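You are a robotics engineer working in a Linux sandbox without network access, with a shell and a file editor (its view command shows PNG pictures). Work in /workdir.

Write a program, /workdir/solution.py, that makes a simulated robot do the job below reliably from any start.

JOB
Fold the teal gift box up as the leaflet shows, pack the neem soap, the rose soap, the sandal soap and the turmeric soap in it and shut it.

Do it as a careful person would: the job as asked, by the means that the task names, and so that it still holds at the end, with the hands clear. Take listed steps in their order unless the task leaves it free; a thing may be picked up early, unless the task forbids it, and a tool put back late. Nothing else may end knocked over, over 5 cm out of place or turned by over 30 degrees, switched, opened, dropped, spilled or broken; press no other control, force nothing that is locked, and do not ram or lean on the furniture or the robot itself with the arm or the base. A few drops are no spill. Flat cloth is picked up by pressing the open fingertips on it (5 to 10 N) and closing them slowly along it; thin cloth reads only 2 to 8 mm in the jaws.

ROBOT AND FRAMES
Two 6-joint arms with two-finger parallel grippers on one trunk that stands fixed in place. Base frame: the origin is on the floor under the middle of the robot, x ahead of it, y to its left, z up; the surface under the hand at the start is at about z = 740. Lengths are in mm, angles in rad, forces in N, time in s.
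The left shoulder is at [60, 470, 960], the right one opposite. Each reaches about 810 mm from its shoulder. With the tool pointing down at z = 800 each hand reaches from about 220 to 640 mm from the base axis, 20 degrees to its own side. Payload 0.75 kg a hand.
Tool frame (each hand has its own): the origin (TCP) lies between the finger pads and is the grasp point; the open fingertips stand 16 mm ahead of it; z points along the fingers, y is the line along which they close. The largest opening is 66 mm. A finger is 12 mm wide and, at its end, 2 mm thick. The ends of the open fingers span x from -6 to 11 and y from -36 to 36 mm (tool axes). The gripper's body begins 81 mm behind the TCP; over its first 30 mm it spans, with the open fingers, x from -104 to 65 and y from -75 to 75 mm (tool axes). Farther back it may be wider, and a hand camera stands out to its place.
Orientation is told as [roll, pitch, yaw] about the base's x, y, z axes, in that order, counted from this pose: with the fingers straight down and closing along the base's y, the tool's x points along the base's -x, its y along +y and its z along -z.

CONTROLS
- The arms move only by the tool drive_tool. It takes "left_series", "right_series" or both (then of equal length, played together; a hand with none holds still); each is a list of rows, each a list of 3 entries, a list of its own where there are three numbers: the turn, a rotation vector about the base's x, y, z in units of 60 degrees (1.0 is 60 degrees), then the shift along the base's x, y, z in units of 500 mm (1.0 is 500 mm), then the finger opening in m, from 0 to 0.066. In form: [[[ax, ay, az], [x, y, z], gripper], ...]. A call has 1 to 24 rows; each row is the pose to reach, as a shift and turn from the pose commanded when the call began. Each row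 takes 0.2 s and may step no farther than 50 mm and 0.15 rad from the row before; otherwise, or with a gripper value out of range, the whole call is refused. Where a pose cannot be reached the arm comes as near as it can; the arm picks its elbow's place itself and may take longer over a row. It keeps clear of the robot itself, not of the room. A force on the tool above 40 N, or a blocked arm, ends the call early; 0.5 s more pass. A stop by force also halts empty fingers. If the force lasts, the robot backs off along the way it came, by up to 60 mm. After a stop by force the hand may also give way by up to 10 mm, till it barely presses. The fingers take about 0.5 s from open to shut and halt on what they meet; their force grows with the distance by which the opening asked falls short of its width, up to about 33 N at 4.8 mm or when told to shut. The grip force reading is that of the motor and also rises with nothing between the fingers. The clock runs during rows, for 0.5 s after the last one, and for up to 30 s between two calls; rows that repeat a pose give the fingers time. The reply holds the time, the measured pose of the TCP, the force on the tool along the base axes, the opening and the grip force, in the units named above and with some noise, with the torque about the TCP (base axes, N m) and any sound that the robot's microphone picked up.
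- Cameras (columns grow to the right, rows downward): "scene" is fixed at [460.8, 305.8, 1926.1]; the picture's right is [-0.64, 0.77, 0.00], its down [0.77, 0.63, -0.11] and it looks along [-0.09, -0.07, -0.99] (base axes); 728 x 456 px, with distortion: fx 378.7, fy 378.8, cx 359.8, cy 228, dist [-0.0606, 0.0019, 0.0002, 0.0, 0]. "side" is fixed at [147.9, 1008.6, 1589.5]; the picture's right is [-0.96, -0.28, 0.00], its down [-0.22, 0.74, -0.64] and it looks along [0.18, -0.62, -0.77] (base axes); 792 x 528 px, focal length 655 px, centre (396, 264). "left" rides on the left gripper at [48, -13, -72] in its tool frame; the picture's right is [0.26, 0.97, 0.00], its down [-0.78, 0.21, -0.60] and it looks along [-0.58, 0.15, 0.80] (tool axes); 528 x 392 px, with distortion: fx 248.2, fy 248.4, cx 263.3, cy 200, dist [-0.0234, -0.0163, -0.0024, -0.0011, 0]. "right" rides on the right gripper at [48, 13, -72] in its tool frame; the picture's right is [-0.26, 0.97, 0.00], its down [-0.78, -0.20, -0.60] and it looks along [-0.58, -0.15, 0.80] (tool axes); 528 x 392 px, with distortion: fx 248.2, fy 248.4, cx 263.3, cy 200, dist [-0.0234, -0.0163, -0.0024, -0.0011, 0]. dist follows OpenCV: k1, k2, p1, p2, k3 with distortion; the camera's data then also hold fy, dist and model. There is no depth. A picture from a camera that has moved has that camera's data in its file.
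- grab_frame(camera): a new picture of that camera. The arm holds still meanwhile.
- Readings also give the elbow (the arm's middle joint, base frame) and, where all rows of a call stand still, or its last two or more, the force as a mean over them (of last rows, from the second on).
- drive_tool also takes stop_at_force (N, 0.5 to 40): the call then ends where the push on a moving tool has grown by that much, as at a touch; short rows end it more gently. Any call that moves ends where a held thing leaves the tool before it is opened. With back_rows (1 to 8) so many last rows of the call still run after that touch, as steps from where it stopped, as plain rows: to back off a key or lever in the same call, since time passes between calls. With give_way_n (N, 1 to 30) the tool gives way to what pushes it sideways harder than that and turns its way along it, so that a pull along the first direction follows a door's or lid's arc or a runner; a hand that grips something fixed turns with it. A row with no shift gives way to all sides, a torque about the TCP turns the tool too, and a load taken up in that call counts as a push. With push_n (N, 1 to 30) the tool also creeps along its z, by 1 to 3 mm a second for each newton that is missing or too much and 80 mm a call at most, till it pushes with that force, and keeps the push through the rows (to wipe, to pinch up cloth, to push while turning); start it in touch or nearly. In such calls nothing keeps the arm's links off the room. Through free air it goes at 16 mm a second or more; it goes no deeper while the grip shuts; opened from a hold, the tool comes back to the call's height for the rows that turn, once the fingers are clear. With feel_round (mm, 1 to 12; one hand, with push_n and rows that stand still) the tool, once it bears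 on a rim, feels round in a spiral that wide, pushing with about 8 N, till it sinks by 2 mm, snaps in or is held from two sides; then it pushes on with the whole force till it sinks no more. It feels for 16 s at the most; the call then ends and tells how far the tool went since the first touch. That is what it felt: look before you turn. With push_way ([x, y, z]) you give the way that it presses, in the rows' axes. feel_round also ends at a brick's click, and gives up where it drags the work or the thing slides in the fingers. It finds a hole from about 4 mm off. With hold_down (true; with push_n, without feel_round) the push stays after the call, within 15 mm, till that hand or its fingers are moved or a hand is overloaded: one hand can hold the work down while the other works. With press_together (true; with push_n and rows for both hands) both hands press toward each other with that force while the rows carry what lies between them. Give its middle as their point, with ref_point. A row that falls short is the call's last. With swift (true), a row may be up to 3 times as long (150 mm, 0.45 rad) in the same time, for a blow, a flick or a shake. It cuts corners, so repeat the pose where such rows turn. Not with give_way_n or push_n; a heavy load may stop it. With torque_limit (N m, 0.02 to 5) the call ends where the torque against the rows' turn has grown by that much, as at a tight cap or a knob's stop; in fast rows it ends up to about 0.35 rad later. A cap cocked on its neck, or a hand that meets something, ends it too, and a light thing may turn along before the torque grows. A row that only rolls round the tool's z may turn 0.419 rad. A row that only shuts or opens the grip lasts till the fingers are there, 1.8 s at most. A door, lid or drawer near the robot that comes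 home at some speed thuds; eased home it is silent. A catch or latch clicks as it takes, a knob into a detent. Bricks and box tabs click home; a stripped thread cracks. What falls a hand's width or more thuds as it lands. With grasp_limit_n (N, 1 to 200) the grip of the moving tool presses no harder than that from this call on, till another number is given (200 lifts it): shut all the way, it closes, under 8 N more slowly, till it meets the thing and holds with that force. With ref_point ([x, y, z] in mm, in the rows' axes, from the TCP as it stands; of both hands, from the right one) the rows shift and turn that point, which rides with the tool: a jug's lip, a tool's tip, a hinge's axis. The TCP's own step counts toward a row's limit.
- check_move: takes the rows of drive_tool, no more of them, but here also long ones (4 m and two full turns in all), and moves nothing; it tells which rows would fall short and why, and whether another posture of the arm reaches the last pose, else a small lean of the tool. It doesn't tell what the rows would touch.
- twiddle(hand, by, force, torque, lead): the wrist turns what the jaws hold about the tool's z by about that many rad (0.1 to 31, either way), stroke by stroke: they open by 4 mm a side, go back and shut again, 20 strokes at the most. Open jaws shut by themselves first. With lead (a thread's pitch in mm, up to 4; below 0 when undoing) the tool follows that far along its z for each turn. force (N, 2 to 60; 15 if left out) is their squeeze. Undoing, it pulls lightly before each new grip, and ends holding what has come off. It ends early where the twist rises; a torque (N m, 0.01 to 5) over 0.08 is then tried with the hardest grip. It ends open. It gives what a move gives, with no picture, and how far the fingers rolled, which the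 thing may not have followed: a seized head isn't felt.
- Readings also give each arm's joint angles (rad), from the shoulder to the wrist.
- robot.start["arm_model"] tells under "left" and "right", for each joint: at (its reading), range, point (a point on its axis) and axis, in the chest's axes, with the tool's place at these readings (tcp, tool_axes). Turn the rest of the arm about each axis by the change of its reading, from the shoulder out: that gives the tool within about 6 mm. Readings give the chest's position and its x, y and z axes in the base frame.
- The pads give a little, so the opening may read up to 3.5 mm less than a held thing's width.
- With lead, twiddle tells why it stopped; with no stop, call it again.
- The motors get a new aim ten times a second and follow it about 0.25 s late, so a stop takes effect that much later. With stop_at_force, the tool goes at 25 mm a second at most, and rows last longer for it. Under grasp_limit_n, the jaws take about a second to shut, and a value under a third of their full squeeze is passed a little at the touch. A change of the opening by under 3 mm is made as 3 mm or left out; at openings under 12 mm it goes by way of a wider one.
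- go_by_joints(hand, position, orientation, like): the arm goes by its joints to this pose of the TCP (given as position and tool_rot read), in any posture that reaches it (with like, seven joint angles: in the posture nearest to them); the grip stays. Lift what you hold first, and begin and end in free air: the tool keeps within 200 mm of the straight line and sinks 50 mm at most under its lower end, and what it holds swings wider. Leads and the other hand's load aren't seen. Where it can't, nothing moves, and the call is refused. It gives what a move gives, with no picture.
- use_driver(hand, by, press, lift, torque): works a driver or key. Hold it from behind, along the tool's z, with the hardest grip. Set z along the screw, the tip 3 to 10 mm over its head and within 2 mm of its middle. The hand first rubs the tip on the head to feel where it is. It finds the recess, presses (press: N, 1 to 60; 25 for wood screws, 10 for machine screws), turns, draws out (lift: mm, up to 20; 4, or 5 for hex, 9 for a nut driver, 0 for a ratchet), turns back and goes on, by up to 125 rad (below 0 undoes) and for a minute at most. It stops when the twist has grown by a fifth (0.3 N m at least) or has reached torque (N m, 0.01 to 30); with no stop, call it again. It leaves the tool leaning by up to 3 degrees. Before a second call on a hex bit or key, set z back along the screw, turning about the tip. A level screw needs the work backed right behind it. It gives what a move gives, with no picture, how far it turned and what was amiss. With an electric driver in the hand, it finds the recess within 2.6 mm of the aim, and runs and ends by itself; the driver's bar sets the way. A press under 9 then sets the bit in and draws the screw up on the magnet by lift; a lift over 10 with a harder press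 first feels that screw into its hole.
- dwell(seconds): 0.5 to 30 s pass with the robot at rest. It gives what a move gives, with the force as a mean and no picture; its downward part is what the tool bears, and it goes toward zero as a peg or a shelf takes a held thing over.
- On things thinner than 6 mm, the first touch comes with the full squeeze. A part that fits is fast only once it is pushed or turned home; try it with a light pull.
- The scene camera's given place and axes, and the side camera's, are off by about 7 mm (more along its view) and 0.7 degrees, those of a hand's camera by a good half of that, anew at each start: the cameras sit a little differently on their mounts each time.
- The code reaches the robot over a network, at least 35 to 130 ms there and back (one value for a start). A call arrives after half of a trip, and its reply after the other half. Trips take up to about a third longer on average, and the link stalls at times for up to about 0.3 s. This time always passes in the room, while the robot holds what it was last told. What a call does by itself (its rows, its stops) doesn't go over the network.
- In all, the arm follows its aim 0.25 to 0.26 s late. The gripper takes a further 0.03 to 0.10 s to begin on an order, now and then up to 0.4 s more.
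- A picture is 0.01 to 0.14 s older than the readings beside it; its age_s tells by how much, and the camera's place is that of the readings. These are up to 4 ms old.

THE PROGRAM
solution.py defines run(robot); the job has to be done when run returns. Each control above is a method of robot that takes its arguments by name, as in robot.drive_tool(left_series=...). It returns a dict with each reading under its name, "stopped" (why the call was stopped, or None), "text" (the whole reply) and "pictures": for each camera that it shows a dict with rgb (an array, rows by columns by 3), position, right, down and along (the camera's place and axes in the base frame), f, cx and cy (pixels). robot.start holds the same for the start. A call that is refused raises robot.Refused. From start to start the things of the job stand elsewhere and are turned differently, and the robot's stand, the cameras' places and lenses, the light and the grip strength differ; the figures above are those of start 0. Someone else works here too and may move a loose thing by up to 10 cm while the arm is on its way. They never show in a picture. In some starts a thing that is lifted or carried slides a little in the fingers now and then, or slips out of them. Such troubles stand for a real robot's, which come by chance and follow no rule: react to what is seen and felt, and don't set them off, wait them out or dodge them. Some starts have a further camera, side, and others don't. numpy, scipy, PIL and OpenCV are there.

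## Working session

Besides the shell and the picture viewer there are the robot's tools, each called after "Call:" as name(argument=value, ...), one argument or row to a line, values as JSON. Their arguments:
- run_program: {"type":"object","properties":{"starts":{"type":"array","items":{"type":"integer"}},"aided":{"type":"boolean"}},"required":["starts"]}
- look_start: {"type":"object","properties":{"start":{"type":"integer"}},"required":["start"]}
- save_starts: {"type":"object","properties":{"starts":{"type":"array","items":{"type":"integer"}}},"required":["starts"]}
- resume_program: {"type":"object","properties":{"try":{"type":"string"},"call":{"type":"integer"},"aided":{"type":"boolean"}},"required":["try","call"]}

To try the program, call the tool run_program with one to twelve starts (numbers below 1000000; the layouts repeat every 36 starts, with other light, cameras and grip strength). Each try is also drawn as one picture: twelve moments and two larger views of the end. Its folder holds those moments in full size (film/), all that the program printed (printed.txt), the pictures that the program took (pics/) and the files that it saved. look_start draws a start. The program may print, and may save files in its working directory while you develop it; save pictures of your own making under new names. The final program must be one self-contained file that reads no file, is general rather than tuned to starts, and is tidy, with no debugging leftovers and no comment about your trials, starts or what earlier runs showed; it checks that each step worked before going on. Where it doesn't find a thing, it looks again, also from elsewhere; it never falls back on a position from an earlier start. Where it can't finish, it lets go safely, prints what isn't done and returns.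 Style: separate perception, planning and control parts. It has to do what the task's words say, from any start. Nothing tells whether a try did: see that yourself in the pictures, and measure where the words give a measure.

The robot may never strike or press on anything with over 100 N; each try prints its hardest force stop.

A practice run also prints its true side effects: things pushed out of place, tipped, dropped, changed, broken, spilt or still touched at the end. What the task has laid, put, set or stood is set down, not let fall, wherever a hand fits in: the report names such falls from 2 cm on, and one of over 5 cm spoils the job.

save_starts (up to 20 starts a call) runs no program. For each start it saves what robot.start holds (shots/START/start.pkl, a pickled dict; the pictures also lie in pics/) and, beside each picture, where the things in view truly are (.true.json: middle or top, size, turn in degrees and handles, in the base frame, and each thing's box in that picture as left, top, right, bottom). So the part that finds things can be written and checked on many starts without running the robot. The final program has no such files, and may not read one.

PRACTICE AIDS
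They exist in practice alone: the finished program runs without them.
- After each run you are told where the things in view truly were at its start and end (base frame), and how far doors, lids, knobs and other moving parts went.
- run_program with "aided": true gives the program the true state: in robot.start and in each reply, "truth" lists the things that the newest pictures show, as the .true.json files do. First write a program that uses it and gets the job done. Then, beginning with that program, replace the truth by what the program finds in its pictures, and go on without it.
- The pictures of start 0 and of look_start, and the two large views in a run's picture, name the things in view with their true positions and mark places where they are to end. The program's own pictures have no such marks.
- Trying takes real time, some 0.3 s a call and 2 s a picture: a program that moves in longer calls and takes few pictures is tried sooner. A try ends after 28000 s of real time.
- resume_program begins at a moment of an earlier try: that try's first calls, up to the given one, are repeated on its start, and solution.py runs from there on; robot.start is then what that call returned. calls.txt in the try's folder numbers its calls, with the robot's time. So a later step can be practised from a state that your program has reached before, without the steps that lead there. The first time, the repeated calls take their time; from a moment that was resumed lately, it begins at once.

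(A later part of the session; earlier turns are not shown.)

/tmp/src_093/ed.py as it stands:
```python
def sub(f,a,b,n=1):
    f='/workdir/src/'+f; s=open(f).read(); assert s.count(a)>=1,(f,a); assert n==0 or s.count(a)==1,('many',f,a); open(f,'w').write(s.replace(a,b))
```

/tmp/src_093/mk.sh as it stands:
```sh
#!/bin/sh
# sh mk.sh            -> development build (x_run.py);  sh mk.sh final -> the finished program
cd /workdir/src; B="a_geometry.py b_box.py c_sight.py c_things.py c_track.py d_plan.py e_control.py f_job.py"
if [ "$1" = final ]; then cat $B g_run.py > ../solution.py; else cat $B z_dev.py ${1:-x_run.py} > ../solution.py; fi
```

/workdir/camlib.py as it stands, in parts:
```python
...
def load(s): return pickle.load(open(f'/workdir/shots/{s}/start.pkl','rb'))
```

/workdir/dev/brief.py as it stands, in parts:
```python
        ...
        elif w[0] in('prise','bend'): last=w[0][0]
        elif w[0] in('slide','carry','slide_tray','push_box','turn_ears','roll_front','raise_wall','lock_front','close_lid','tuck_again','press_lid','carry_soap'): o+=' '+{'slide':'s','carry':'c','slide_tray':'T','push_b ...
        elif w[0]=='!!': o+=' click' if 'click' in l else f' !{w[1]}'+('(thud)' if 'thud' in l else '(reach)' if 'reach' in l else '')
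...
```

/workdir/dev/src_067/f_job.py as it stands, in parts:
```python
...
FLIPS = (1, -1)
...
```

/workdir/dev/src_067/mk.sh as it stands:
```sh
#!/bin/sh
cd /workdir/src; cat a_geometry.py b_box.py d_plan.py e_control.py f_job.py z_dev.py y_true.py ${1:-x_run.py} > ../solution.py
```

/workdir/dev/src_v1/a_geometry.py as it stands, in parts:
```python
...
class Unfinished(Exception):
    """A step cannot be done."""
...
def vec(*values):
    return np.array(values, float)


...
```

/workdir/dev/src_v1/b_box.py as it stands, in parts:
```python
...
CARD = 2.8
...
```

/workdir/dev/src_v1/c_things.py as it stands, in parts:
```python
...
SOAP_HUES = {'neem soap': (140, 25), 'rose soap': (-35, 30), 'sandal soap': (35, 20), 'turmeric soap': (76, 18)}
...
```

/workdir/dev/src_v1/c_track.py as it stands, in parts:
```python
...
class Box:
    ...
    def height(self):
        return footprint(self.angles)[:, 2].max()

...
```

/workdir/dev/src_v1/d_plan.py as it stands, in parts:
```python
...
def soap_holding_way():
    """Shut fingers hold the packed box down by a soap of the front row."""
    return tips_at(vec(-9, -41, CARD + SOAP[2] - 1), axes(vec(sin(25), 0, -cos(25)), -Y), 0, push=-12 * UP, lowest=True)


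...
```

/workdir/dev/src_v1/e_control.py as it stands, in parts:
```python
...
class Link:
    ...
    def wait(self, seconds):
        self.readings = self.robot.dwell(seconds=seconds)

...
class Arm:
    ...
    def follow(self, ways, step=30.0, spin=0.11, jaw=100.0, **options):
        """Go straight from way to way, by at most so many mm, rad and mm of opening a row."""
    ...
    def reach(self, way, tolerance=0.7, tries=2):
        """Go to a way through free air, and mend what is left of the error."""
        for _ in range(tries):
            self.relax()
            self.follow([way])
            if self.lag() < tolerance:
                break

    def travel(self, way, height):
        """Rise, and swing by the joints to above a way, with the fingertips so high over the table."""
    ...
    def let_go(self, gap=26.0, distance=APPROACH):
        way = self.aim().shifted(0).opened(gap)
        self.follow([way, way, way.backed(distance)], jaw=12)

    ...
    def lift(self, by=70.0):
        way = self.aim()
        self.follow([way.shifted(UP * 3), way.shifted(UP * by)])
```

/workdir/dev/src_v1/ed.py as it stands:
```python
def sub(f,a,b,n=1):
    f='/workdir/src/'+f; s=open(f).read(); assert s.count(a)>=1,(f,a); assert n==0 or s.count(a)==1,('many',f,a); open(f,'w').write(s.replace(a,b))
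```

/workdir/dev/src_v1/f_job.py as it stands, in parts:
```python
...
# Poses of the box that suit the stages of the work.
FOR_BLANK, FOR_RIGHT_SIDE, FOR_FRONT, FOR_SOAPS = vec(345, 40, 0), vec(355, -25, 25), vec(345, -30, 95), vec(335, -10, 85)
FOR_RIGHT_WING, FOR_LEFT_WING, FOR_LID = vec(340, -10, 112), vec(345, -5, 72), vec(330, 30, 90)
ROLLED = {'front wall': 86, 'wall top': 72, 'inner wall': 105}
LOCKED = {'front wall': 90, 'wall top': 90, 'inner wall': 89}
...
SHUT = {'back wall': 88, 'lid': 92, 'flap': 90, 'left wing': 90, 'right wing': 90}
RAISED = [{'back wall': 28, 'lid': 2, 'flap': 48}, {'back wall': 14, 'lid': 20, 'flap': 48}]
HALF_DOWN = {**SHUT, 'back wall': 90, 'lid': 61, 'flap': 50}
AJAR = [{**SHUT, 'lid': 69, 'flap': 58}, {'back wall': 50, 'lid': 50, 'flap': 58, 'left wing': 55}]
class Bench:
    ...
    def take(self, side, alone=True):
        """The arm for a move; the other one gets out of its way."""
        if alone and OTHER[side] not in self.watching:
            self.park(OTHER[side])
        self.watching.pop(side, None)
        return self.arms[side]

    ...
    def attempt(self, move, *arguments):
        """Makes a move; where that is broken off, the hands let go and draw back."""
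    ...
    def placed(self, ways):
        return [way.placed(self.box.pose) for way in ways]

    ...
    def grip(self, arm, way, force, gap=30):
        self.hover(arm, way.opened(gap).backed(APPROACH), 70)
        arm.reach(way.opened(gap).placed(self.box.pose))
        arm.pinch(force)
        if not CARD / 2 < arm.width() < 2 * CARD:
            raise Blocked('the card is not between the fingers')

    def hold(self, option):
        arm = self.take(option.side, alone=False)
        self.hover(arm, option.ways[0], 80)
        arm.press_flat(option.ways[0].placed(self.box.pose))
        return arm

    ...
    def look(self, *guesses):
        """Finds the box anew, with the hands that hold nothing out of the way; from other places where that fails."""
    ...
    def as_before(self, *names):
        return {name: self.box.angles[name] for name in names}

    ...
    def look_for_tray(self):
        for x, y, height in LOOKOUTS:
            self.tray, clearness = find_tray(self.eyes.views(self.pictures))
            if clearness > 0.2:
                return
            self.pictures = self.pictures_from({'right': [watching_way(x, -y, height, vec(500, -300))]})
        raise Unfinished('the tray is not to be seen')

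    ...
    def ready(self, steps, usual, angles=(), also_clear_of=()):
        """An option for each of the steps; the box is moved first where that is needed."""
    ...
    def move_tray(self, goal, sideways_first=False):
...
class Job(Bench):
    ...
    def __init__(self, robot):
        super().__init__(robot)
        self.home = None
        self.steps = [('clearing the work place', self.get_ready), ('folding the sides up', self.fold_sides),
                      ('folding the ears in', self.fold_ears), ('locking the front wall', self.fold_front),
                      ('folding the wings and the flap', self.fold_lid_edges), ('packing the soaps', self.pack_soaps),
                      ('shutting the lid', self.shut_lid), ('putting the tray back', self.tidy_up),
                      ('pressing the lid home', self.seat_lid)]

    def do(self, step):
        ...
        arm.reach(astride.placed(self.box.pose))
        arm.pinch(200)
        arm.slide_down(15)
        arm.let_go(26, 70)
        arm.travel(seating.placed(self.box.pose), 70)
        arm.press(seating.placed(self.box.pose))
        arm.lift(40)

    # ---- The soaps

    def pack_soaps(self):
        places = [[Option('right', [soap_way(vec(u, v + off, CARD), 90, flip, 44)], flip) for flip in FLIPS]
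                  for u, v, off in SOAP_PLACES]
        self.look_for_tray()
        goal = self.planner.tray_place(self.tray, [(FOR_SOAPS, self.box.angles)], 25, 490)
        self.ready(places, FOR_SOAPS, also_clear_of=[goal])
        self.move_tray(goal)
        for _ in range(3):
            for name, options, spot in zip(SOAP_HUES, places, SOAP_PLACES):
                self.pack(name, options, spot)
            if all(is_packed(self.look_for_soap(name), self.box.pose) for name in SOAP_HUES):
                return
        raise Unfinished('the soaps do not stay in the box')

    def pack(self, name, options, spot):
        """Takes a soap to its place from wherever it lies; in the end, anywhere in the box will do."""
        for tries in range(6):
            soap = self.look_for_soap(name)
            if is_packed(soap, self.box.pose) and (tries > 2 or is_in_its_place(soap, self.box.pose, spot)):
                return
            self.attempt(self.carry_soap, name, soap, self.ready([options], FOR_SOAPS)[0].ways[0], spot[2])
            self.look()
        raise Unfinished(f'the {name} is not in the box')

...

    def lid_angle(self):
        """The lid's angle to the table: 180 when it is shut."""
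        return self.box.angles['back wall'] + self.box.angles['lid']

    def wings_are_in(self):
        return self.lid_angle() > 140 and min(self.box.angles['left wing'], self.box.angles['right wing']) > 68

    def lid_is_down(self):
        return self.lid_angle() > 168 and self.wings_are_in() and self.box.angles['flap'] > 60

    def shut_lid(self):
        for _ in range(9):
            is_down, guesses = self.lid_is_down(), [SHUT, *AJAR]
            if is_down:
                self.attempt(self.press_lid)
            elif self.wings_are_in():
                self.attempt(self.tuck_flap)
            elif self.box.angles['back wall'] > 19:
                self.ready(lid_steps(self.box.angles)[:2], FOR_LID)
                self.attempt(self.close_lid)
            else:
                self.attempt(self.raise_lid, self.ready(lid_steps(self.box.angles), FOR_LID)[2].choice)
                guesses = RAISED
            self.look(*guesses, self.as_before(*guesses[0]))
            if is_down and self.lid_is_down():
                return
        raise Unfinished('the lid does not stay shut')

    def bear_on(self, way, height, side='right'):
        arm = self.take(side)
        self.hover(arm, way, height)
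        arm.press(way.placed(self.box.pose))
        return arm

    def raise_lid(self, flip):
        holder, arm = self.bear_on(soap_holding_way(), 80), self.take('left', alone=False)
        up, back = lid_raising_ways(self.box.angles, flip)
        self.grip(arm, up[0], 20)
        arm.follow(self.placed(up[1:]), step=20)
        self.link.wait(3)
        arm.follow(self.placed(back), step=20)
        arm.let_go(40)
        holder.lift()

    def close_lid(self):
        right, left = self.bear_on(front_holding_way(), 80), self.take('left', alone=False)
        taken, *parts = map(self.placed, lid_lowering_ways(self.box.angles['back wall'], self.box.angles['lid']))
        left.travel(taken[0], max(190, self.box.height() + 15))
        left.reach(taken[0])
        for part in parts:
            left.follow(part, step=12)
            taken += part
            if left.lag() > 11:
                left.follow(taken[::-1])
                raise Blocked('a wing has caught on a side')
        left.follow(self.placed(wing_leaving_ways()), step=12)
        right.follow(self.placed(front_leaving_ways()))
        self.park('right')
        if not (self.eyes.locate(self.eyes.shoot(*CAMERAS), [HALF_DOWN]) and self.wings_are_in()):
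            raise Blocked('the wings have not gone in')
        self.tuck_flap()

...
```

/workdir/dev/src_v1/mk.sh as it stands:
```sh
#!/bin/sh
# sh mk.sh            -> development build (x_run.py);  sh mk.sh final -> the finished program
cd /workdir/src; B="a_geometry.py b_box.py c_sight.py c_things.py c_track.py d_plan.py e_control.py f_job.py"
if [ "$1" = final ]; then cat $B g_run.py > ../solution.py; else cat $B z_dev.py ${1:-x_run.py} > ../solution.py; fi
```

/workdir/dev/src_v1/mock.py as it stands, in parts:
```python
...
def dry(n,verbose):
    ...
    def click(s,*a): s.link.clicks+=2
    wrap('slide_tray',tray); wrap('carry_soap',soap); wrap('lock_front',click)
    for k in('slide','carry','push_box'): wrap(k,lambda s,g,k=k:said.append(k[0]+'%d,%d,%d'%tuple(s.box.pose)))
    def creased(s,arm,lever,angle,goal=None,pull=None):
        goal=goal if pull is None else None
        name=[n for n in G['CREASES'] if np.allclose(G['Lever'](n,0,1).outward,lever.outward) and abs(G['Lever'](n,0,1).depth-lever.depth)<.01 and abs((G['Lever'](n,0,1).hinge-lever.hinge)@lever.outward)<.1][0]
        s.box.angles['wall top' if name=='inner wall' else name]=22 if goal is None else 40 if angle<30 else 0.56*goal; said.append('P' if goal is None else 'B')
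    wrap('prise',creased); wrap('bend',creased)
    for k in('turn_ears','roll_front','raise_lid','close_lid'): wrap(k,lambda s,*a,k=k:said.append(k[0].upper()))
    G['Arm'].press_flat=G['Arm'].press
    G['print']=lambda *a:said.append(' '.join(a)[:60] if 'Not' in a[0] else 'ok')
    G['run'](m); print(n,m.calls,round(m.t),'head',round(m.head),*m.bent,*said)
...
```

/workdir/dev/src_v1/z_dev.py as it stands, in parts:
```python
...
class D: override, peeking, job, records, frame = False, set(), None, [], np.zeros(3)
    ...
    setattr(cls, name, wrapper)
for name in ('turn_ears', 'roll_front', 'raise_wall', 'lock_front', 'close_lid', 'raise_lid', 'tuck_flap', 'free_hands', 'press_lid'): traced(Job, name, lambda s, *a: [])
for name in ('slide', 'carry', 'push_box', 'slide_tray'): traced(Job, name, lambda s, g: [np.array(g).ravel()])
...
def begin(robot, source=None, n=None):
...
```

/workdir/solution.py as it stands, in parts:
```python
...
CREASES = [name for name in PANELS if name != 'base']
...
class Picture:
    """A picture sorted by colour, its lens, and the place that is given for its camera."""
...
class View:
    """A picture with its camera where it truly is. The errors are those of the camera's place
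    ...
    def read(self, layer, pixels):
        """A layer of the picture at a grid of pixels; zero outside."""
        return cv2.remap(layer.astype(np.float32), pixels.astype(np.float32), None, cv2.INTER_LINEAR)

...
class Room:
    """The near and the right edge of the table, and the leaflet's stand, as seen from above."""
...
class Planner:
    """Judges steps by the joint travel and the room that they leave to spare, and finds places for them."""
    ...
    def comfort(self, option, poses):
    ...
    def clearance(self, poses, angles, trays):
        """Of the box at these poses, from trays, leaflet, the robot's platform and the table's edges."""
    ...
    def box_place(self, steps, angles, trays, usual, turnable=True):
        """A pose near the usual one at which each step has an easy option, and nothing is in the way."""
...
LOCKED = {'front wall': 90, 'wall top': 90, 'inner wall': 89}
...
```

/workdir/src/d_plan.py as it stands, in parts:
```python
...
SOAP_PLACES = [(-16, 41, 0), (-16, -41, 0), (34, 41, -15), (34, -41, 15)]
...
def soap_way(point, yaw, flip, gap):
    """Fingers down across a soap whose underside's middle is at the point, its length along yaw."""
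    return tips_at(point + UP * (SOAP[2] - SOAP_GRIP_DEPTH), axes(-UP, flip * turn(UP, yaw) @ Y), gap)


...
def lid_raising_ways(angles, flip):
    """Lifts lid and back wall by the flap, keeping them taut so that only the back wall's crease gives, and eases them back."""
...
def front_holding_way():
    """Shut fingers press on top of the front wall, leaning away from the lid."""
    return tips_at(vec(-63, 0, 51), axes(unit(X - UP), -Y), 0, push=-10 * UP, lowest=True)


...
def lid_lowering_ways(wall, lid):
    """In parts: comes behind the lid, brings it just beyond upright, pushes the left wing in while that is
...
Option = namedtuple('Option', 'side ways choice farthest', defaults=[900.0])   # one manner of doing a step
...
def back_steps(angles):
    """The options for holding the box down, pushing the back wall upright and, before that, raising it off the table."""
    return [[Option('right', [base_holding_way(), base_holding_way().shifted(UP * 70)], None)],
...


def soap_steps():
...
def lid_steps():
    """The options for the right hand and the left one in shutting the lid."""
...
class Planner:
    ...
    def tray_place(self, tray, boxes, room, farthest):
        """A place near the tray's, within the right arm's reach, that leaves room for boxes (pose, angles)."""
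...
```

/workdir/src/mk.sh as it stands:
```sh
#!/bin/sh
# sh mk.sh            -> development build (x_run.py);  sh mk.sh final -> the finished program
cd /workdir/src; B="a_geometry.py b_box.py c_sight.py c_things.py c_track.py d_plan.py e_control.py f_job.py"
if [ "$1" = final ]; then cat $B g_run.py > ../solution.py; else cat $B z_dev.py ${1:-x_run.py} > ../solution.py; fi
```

```bash
cd /workdir/src && cat > /tmp/e1.py <<'EOF'
from ed import sub
f='f_job.py'
sub(f,"""FOR_BLANK, FOR_RIGHT_SIDE, FOR_FRONT, FOR_SOAPS = vec(345, 40, 0), vec(355, -25, 25), vec(345, -30, 95), vec(335, -10, 85)
FOR_RIGHT_WING, FOR_LEFT_WING, FOR_LID = vec(340, -10, 112), vec(345, -5, 72), vec(330, 30, 90)
""","""FOR_BLANK, FOR_RIGHT_SIDE, FOR_FRONT = vec(345, 40, 0), vec(355, -25, 25), vec(345, -30, 95)
FOR_RIGHT_WING, FOR_LEFT_WING, FOR_PACKING = vec(340, -10, 112), vec(345, -5, 72), vec(360, -35, 95)
""")
sub(f,"""HALF_DOWN = {""","""OPEN = {'back wall': 48, 'lid': 5, 'flap': 48}
HALF_DOWN = {""")
sub(f,"""                      ('folding the wings and the flap', self.fold_lid_edges), ('packing the soaps', self.pack_soaps),
                      ('shutting the lid', self.shut_lid), ('putting the tray back', self.tidy_up),
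                      ('pressing the lid home', self.seat_lid)]
""","""                      ('creasing the wings and the flap', self.fold_lid_edges), ('folding the back wall up', self.fold_back),
                      ('packing the soaps', self.pack_soaps), ('shutting the lid', self.shut_lid),
                      ('putting the tray back', self.tidy_up), ('pressing the lid home', self.seat_lid)]
""")
sub(f,"""    # ---- The soaps

    def pack_soaps(self):
        places = [[Option('right', [soap_way(vec(u, v + off, CARD), 90, flip, 44)], flip) for flip in FLIPS]
                  for u, v, off in SOAP_PLACES]
        self.look_for_tray()
        goal = self.planner.tray_place(self.tray, [(FOR_SOAPS, self.box.angles)], 25, 490)
        self.ready(places, FOR_SOAPS, also_clear_of=[goal])
        self.move_tray(goal)
        for _ in range(3):
            for name, options, spot in zip(SOAP_HUES, places, SOAP_PLACES):
""","""    # ---- The back wall

    def lid_angle(self):
        \"\"\"The lid's angle to the table: 180 when it is shut.\"\"\"
        return self.box.angles['back wall'] + self.box.angles['lid']

    def fold_back(self):
        for _ in range(6):
            is_lying = self.box.angles['back wall'] < 19
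            if self.lid_angle() > 40 and not is_lying:
                return
            hold, _, raising, *_ = self.ready(back_steps(self.box.angles) + soap_steps() + lid_steps(), FOR_PACKING)
            if is_lying:
                self.attempt(self.raise_lid, hold, raising.choice)
            else:
                self.attempt(self.stand_lid_up, hold)
            self.look(*(RAISED if is_lying else [OPEN]), self.as_before(*OPEN))
        raise Unfinished('the back wall does not stay up')

    def raise_lid(self, hold, flip):
        self.take(hold.side)
        holder, arm = self.hold(hold), self.take('left', alone=False)
        up, back = lid_raising_ways(self.box.angles, flip)
        self.grip(arm, up[0], 20)
        arm.follow(self.placed(up[1:]), step=20)
        self.link.wait(3)
        arm.follow(self.placed(back), step=20)
        arm.let_go(40)
        holder.lift()

    def get_behind_lid(self):
        \"\"\"Brings the left hand behind the raised lid, and gives its ways from there on.\"\"\"
        left = self.take('left', alone=False)
        parts = list(map(self.placed, lid_lowering_ways(self.box.angles['back wall'], self.box.angles['lid'])))
        left.travel(parts[0][0], max(190, self.box.height() + 15))
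        left.reach(parts[0][0])
        return left, parts

    def stand_lid_up(self, hold):
        self.take(hold.side)
        holder = self.hold(hold)
        left, (behind, standing, *_) = self.get_behind_lid()
        left.follow(standing, step=12)
        self.link.wait(5)
        left.follow((behind + standing)[::-1], step=20)
        holder.lift()

    # ---- The soaps

    def pack_soaps(self):
        self.look_for_tray()
        goal = self.planner.tray_place(self.tray, [(self.box.pose, self.box.angles)], 25, 490)
        self.ready(soap_steps(), FOR_PACKING, also_clear_of=[goal])
        self.move_tray(goal)
        for _ in range(3):
            for name, options, spot in zip(SOAP_HUES, soap_steps(), SOAP_PLACES):
""")
sub(f,"self.ready([options], FOR_SOAPS)","self.ready([options], FOR_PACKING)")
sub(f,"""    def lid_angle(self):
        \"\"\"The lid's angle to the table: 180 when it is shut.\"\"\"
        return self.box.angles['back wall'] + self.box.angles['lid']

    def wings_are_in(self):""","""    def wings_are_in(self):""")
sub(f,"""            is_down, guesses = self.lid_is_down(), [SHUT, *AJAR]
            if is_down:
                self.attempt(self.press_lid)
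            elif self.wings_are_in():
                self.attempt(self.tuck_flap)
            elif self.box.angles['back wall'] > 19:
                self.ready(lid_steps(self.box.angles)[:2], FOR_LID)
                self.attempt(self.close_lid)
            else:
                self.attempt(self.raise_lid, self.ready(lid_steps(self.box.angles), FOR_LID)[2].choice)
                guesses = RAISED
            self.look(*guesses, self.as_before(*guesses[0]))
""","""            is_down = self.lid_is_down()
            if is_down:
                self.attempt(self.press_lid)
            elif self.wings_are_in():
                self.attempt(self.tuck_flap)
            else:
                self.ready(lid_steps(), FOR_PACKING)
                self.attempt(self.close_lid)
            self.look(SHUT, *AJAR, self.as_before(*SHUT))
""")
sub(f,"""    def raise_lid(self, flip):
        holder, arm = self.bear_on(soap_holding_way(), 80), self.take('left', alone=False)
        up, back = lid_raising_ways(self.box.angles, flip)
        self.grip(arm, up[0], 20)
        arm.follow(self.placed(up[1:]), step=20)
        self.link.wait(3)
        arm.follow(self.placed(back), step=20)
        arm.let_go(40)
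        holder.lift()

    def close_lid(self):
        right, left = self.bear_on(front_holding_way(), 80), self.take('left', alone=False)
        taken, *parts = map(self.placed, lid_lowering_ways(self.box.angles['back wall'], self.box.angles['lid']))
        left.travel(taken[0], max(190, self.box.height() + 15))
        left.reach(taken[0])
        for part in parts:
""","""    def close_lid(self):
        right = self.bear_on(front_holding_way(), 80)
        left, (taken, *parts) = self.get_behind_lid()
        for part in parts:
""")
sub('z_dev.py',"'close_lid', 'raise_lid', 'tuck_flap'","'close_lid', 'raise_lid', 'stand_lid_up', 'tuck_flap'")
sub('mock.py',"'raise_lid','close_lid')","'raise_lid','stand_lid_up','close_lid')")
sub('../dev/brief.py',"'close_lid','tuck_again','press_lid','carry_soap'):","'close_lid','tuck_again','press_lid','carry_soap','raise_lid','stand_lid_up'):")
sub('../dev/brief.py',"'carry_soap':'S'}","'carry_soap':'S','raise_lid':'RAISE','stand_lid_up':'STAND'}")
EOF
PYTHONPATH=. python3 /tmp/e1.py && sh mk.sh final && cd /workdir && ls shots | tr '\n' ' ' && time python3 src/mock.py 0 1 2 3 4 5 6 7 8 9 10 11 2>&1 | cut -c1-330
```

```text
0 1 10 11 12 13 14 15 16 17 18 19 2 20 21 22 23 24 25 26 27 28 29 3 30 31 32 33 34 35 4 5 6 7 8 9 MOCK blocked close_lid a wing has caught on a side [360. -40.  95.]
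0 461 1182 head 1247 0.5 carry_soap T550,-320 s320,70,4 P B B c370,-50,25 P B B c350,0,90 T T c340,-60,95 P B B R c350,-10,112 P B B B c340,-10,72 P B P B c400,-60,95 R c360,-40,95 S T520,-320 p352,49,95 T362,-186 ok
MOCK blocked close_lid a wing has caught on a side [360. -40.  95.]
1 460 1159 head 1247 0.51 carry_soap T560,-290 s320,70,2 P B B c370,-50,25 P B B c350,0,90 T T c340,-60,95 P B B R c350,-10,112 P B B B c340,-10,72 P B P B c400,-60,95 R c360,-40,95 S T520,-310 p352,49,95 T437,-183 ok
2 467 1194 head 1264 0.32 carry_soap T690,-250 s340,50,-17 P B B c370,-50,25 P B B c350,0,90 T T c340,-60,95 P B B R c350,-10,112 P B B B c340,-10,72 P B P B R S T490,-250 C p403,184,72 T447,-33 ok
3 467 1198 head 1264 0.3 carry_soap T680,-200 s320,70,3 P B B c370,-50,30 P B B c350,0,90 T T c340,-60,95 P B B R c350,-10,112 P B B B c340,-10,72 P B P B R S T490,-240 C p372,88,72 T560,-85 ok
MOCK blocked close_lid a wing has caught on a side [360. -40.  95.]
4 442 1137 head 1246 0.5 carry_soap s340,100,20 P B B c370,-50,30 P B B c350,0,90 T T c340,-60,95 P B B R c350,-10,112 P B B B c340,-10,72 P B P B c400,-60,95 R c360,-40,95 S T510,-280 T559,-269 ok
MOCK blocked close_lid a wing has caught on a side [360. -40.  95.]
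5 442 1139 head 0 0.5 carry_soap T580,-300 P B B c370,-50,25 P B B c350,0,90 T T c340,-60,95 P B B R c350,-10,112 P B B B c340,-10,72 P B P B c360,-40,95 R S T520,-310 p356,0,95 T460,-211 ok
MOCK blocked close_lid a wing has caught on a side [360. -40.  95.]
6 456 1157 head 1247 0.51 carry_soap T600,-260 s330,70,0 P B B c370,-50,30 P B B c350,0,90 T T c340,-60,95 P B B R c350,-10,112 P B B B c340,-10,72 P B P B c400,-60,95 R c360,-40,95 S T500,-260 p346,109,95 T382,-133 ok
MOCK blocked close_lid a wing has caught on a side [360. -40.  95.]
7 439 1137 head 1246 0.5  T470,-340 P B B c370,-50,25 P B B c350,0,90 T T c340,-60,95 P B B R c350,-10,112 P B B B c340,-10,72 P B P B c400,-60,95 R c360,-40,95 S T429,-233 ok
MOCK blocked close_lid a wing has caught on a side [360. -40.  95.]
8 462 1166 head 1247 0.51 carry_soap T550,-300 s330,60,-6 P B B c370,-50,25 P B B c350,0,90 T T c340,-60,95 P B B R c350,-10,112 P B B B c340,-10,72 P B P B c400,-60,95 R c360,-40,95 S T520,-310 p348,89,95 T355,-153 ok
MOCK blocked close_lid a wing has caught on a side [360. -40.  95.]
9 430 1098 head 0 0.44  T470,-380 P B B c370,-50,25 P B B c350,0,90 T T c340,-60,95 P B B R c350,-10,112 P B B B c340,-10,72 P B P B c360,-40,95 R S T428,-280 ok
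10 448 1154 head 0 0.29 carry_soap T450,-380 s330,80,7 P B B c370,-50,25 P B B c350,0,90 T T c340,-60,95 P B B R c350,-10,112 P B B B c340,-10,72 P B P B R S C T380,-256 ok
MOCK blocked close_lid a wing has caught on a side [360. -40.  95.]
11 464 1182 head 1247 0.44 carry T560,-310 s340,60,-11 P B B c370,-50,25 P B B c350,0,90 T T c340,-60,95 P B B R c350,-10,112 P B B B c340,-10,72 P B P B c400,-70,95 R c360,-40,95 S T520,-310 p350,69,95 T385,-172 ok
real	3m25.997s
user	3m11.365s
sys	0m14.522s
```

```bash
cd /workdir && cat > /tmp/t1.py <<'EOF'
import pickle,sys,numpy as np
np.set_printoptions(precision=2,suppress=True,linewidth=200)
G={}; exec(open('/workdir/solution.py').read(),G); globals().update(G)
for n in (0,2,5,10):
    st=pickle.load(open(f'/workdir/shots/{n}/start.pkl','rb'))
    pl=Planner(Room(View(Picture('scene',st['pictures']['scene']),np.zeros(6))))
    a=dict.fromkeys(CREASES,0.0); a.update({k:88 for k in CREASES if 'side' in k or 'ear' in k}); a.update(LOCKED); a.update({'right wing':90,'left wing':49,'flap':49})
    steps=back_steps(a)+soap_steps()+lid_steps()
    for pose in (vec(340,-10,72),vec(360,-40,95),vec(400,-60,95),vec(350,-20,85),vec(350,-20,80)):
        print(n,pose,np.array([max(pl.comfort(o,pose)[0] for o in s) for s in steps]),pl.clearance(pose,a,[vec(560,-320,45)]))
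    print(pl.box_place(steps,a,[vec(560,-320,45)],FOR_PACKING))
EOF
python3 /tmp/t1.py
```

```text
0 [340. -10.  72.] [0.18 0.37 0.03 0.41 0.35 0.22 0.17 0.11 0.1 ] [39.25]
0 [360. -40.  95.] [0.37 0.32 0.38 0.49 0.34 0.33 0.23 0.47 0.15] [68.72]
0 [400. -60.  95.] [ 0.44  0.39 -1.    0.49  0.3   0.34  0.19  0.42  0.23] [70.8]
0 [350. -20.  85.] [0.28 0.37 0.23 0.44 0.33 0.28 0.18 0.29 0.1 ] [58.68]
0 [350. -20.  80.] [0.23 0.37 0.03 0.43 0.34 0.26 0.18 0.23 0.1 ] [54.36]
[360. -40.  95.]
2 [340. -10.  72.] [0.18 0.37 0.54 0.41 0.35 0.22 0.17 0.11 0.1 ] [39.25]
2 [360. -40.  95.] [0.37 0.32 0.39 0.49 0.34 0.33 0.23 0.47 0.15] [68.72]
2 [400. -60.  95.] [ 0.44  0.39 -1.    0.49  0.3   0.34  0.19  0.42  0.23] [70.8]
2 [350. -20.  85.] [0.28 0.37 0.49 0.44 0.33 0.28 0.18 0.29 0.1 ] [58.68]
2 [350. -20.  80.] [0.23 0.37 0.5  0.43 0.34 0.26 0.18 0.23 0.1 ] [54.36]
[360. -40.  95.]
5 [340. -10.  72.] [0.18 0.37 0.03 0.41 0.35 0.22 0.17 0.11 0.1 ] [39.25]
5 [360. -40.  95.] [0.37 0.32 0.16 0.49 0.34 0.33 0.23 0.47 0.15] [68.72]
5 [400. -60.  95.] [ 0.44  0.39 -1.    0.49  0.3   0.34  0.19  0.42  0.23] [70.8]
5 [350. -20.  85.] [0.28 0.37 0.06 0.44 0.33 0.28 0.18 0.29 0.1 ] [58.68]
5 [350. -20.  80.] [0.23 0.37 0.03 0.43 0.34 0.26 0.18 0.23 0.1 ] [54.36]
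[360. -40.  95.]
10 [340. -10.  72.] [0.18 0.37 0.4  0.41 0.35 0.22 0.17 0.11 0.1 ] [39.25]
10 [360. -40.  95.] [0.37 0.32 0.39 0.49 0.34 0.33 0.23 0.47 0.15] [68.72]
10 [400. -60.  95.] [ 0.44  0.39 -1.    0.49  0.3   0.34  0.19  0.42  0.23] [70.8]
10 [350. -20.  85.] [0.28 0.37 0.49 0.44 0.33 0.28 0.18 0.29 0.1 ] [58.68]
10 [350. -20.  80.] [0.23 0.37 0.5  0.43 0.34 0.26 0.18 0.23 0.1 ] [54.36]
[360. -40.  95.]
```

```bash
cd /workdir/src && cat > /tmp/e1.py <<'EOF'
from ed import sub
f='f_job.py'
sub(f,"""            hold, _, raising, *_ = self.ready(back_steps(self.box.angles) + soap_steps() + lid_steps(), FOR_PACKING)
            if is_lying:
                self.attempt(self.raise_lid, hold, raising.choice)
            else:
                self.attempt(self.stand_lid_up, hold)
""","""            chosen = self.ready(back_steps(self.box.angles)[:2 + is_lying] + soap_steps() + lid_steps(), FOR_PACKING)
            if is_lying:
                self.attempt(self.raise_lid, chosen[0], chosen[2].choice)
            else:
                self.attempt(self.stand_lid_up, chosen[0])
""")
EOF
PYTHONPATH=. python3 /tmp/e1.py && sh mk.sh final && cd /workdir && (python3 src/mock.py 0 12 13 14 15 16 > /tmp/m1.txt 2>&1 & python3 src/mock.py 17 18 19 20 21 22 > /tmp/m2.txt 2>&1; wait); cat /tmp/m1.txt /tmp/m2.txt | grep -v 'a wing has' | sed 's/P B B c.*P B P B/.../' | cut -c1-250
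```

```text
0 459 1183 head 1247 0.4 carry_soap T550,-320 s320,70,4 ... c400,-60,95 R S T520,-320 p390,49,95 T362,-186 ok
12 461 1198 head 0 0.4 carry_soap T570,-280 s340,100,19 ... c400,-60,95 R S T520,-310 p387,79,95 T442,-158 ok
13 459 1168 head 1264 0.32 carry_soap T600,-260 s340,100,20 ... R S T500,-260 C p406,193,72 T405,-55 ok
14 462 1169 head 1264 0.29 carry_soap T610,-260 s330,70,0 ... R S T510,-280 C p387,136,72 T414,-99 ok
15 450 1154 head 0 0.5 carry_soap T560,-300 s330,80,6 ... c360,-40,95 R S T520,-310 p354,19,95 T464,-211 ok
16 489 1249 head 1247 0.29 carry T650,-230 s330,90,15 s350,100,15 ... c400,-60,95 R S c330,-10,85 T470,-230 c359,-5,89 p362,194,89 T373,-51 ok
17 439 1136 head 0 0.49 carry_soap T520,-320 ... c360,-40,95 R S p353,29,95 T446,-199 ok
18 452 1150 head 1247 0.51 carry_soap T540,-290 s320,70,2 ... c360,-40,100 R S T520,-310 p333,107,100 T399,-121 ok
19 443 1140 head 1203 0.49 carry_soap T500,-360 s340,40,-30 ... c360,-40,100 R S T402,-268 ok
20 458 1181 head 1259 0.48 raise_lid T540,-310 s330,80,7 ... c400,-70,95 R S T520,-310 p390,39,95 T364,-203 ok
21 455 1170 head 1246 0.4 carry_soap T560,-310 s330,80,7 ... c400,-60,95 R S T520,-310 p395,-10,95 T427,-243 ok
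22 452 1152 head 1247 0.4 carry_soap T640,-220 s330,80,9 ... c400,-60,95 R S T510,-280 p391,39,95 T524,-159 ok
```

```bash
cd /workdir/src && cat > x_run.py <<'EOF'
def run(robot):
    D.peeking = {'raise_lid', 'stand_lid_up'}
    steps(begin(robot), 0, 99)
EOF
sh mk.sh && cd .. && python3 -c "exec(open('solution.py').read())"
```

```text
(no output)
```

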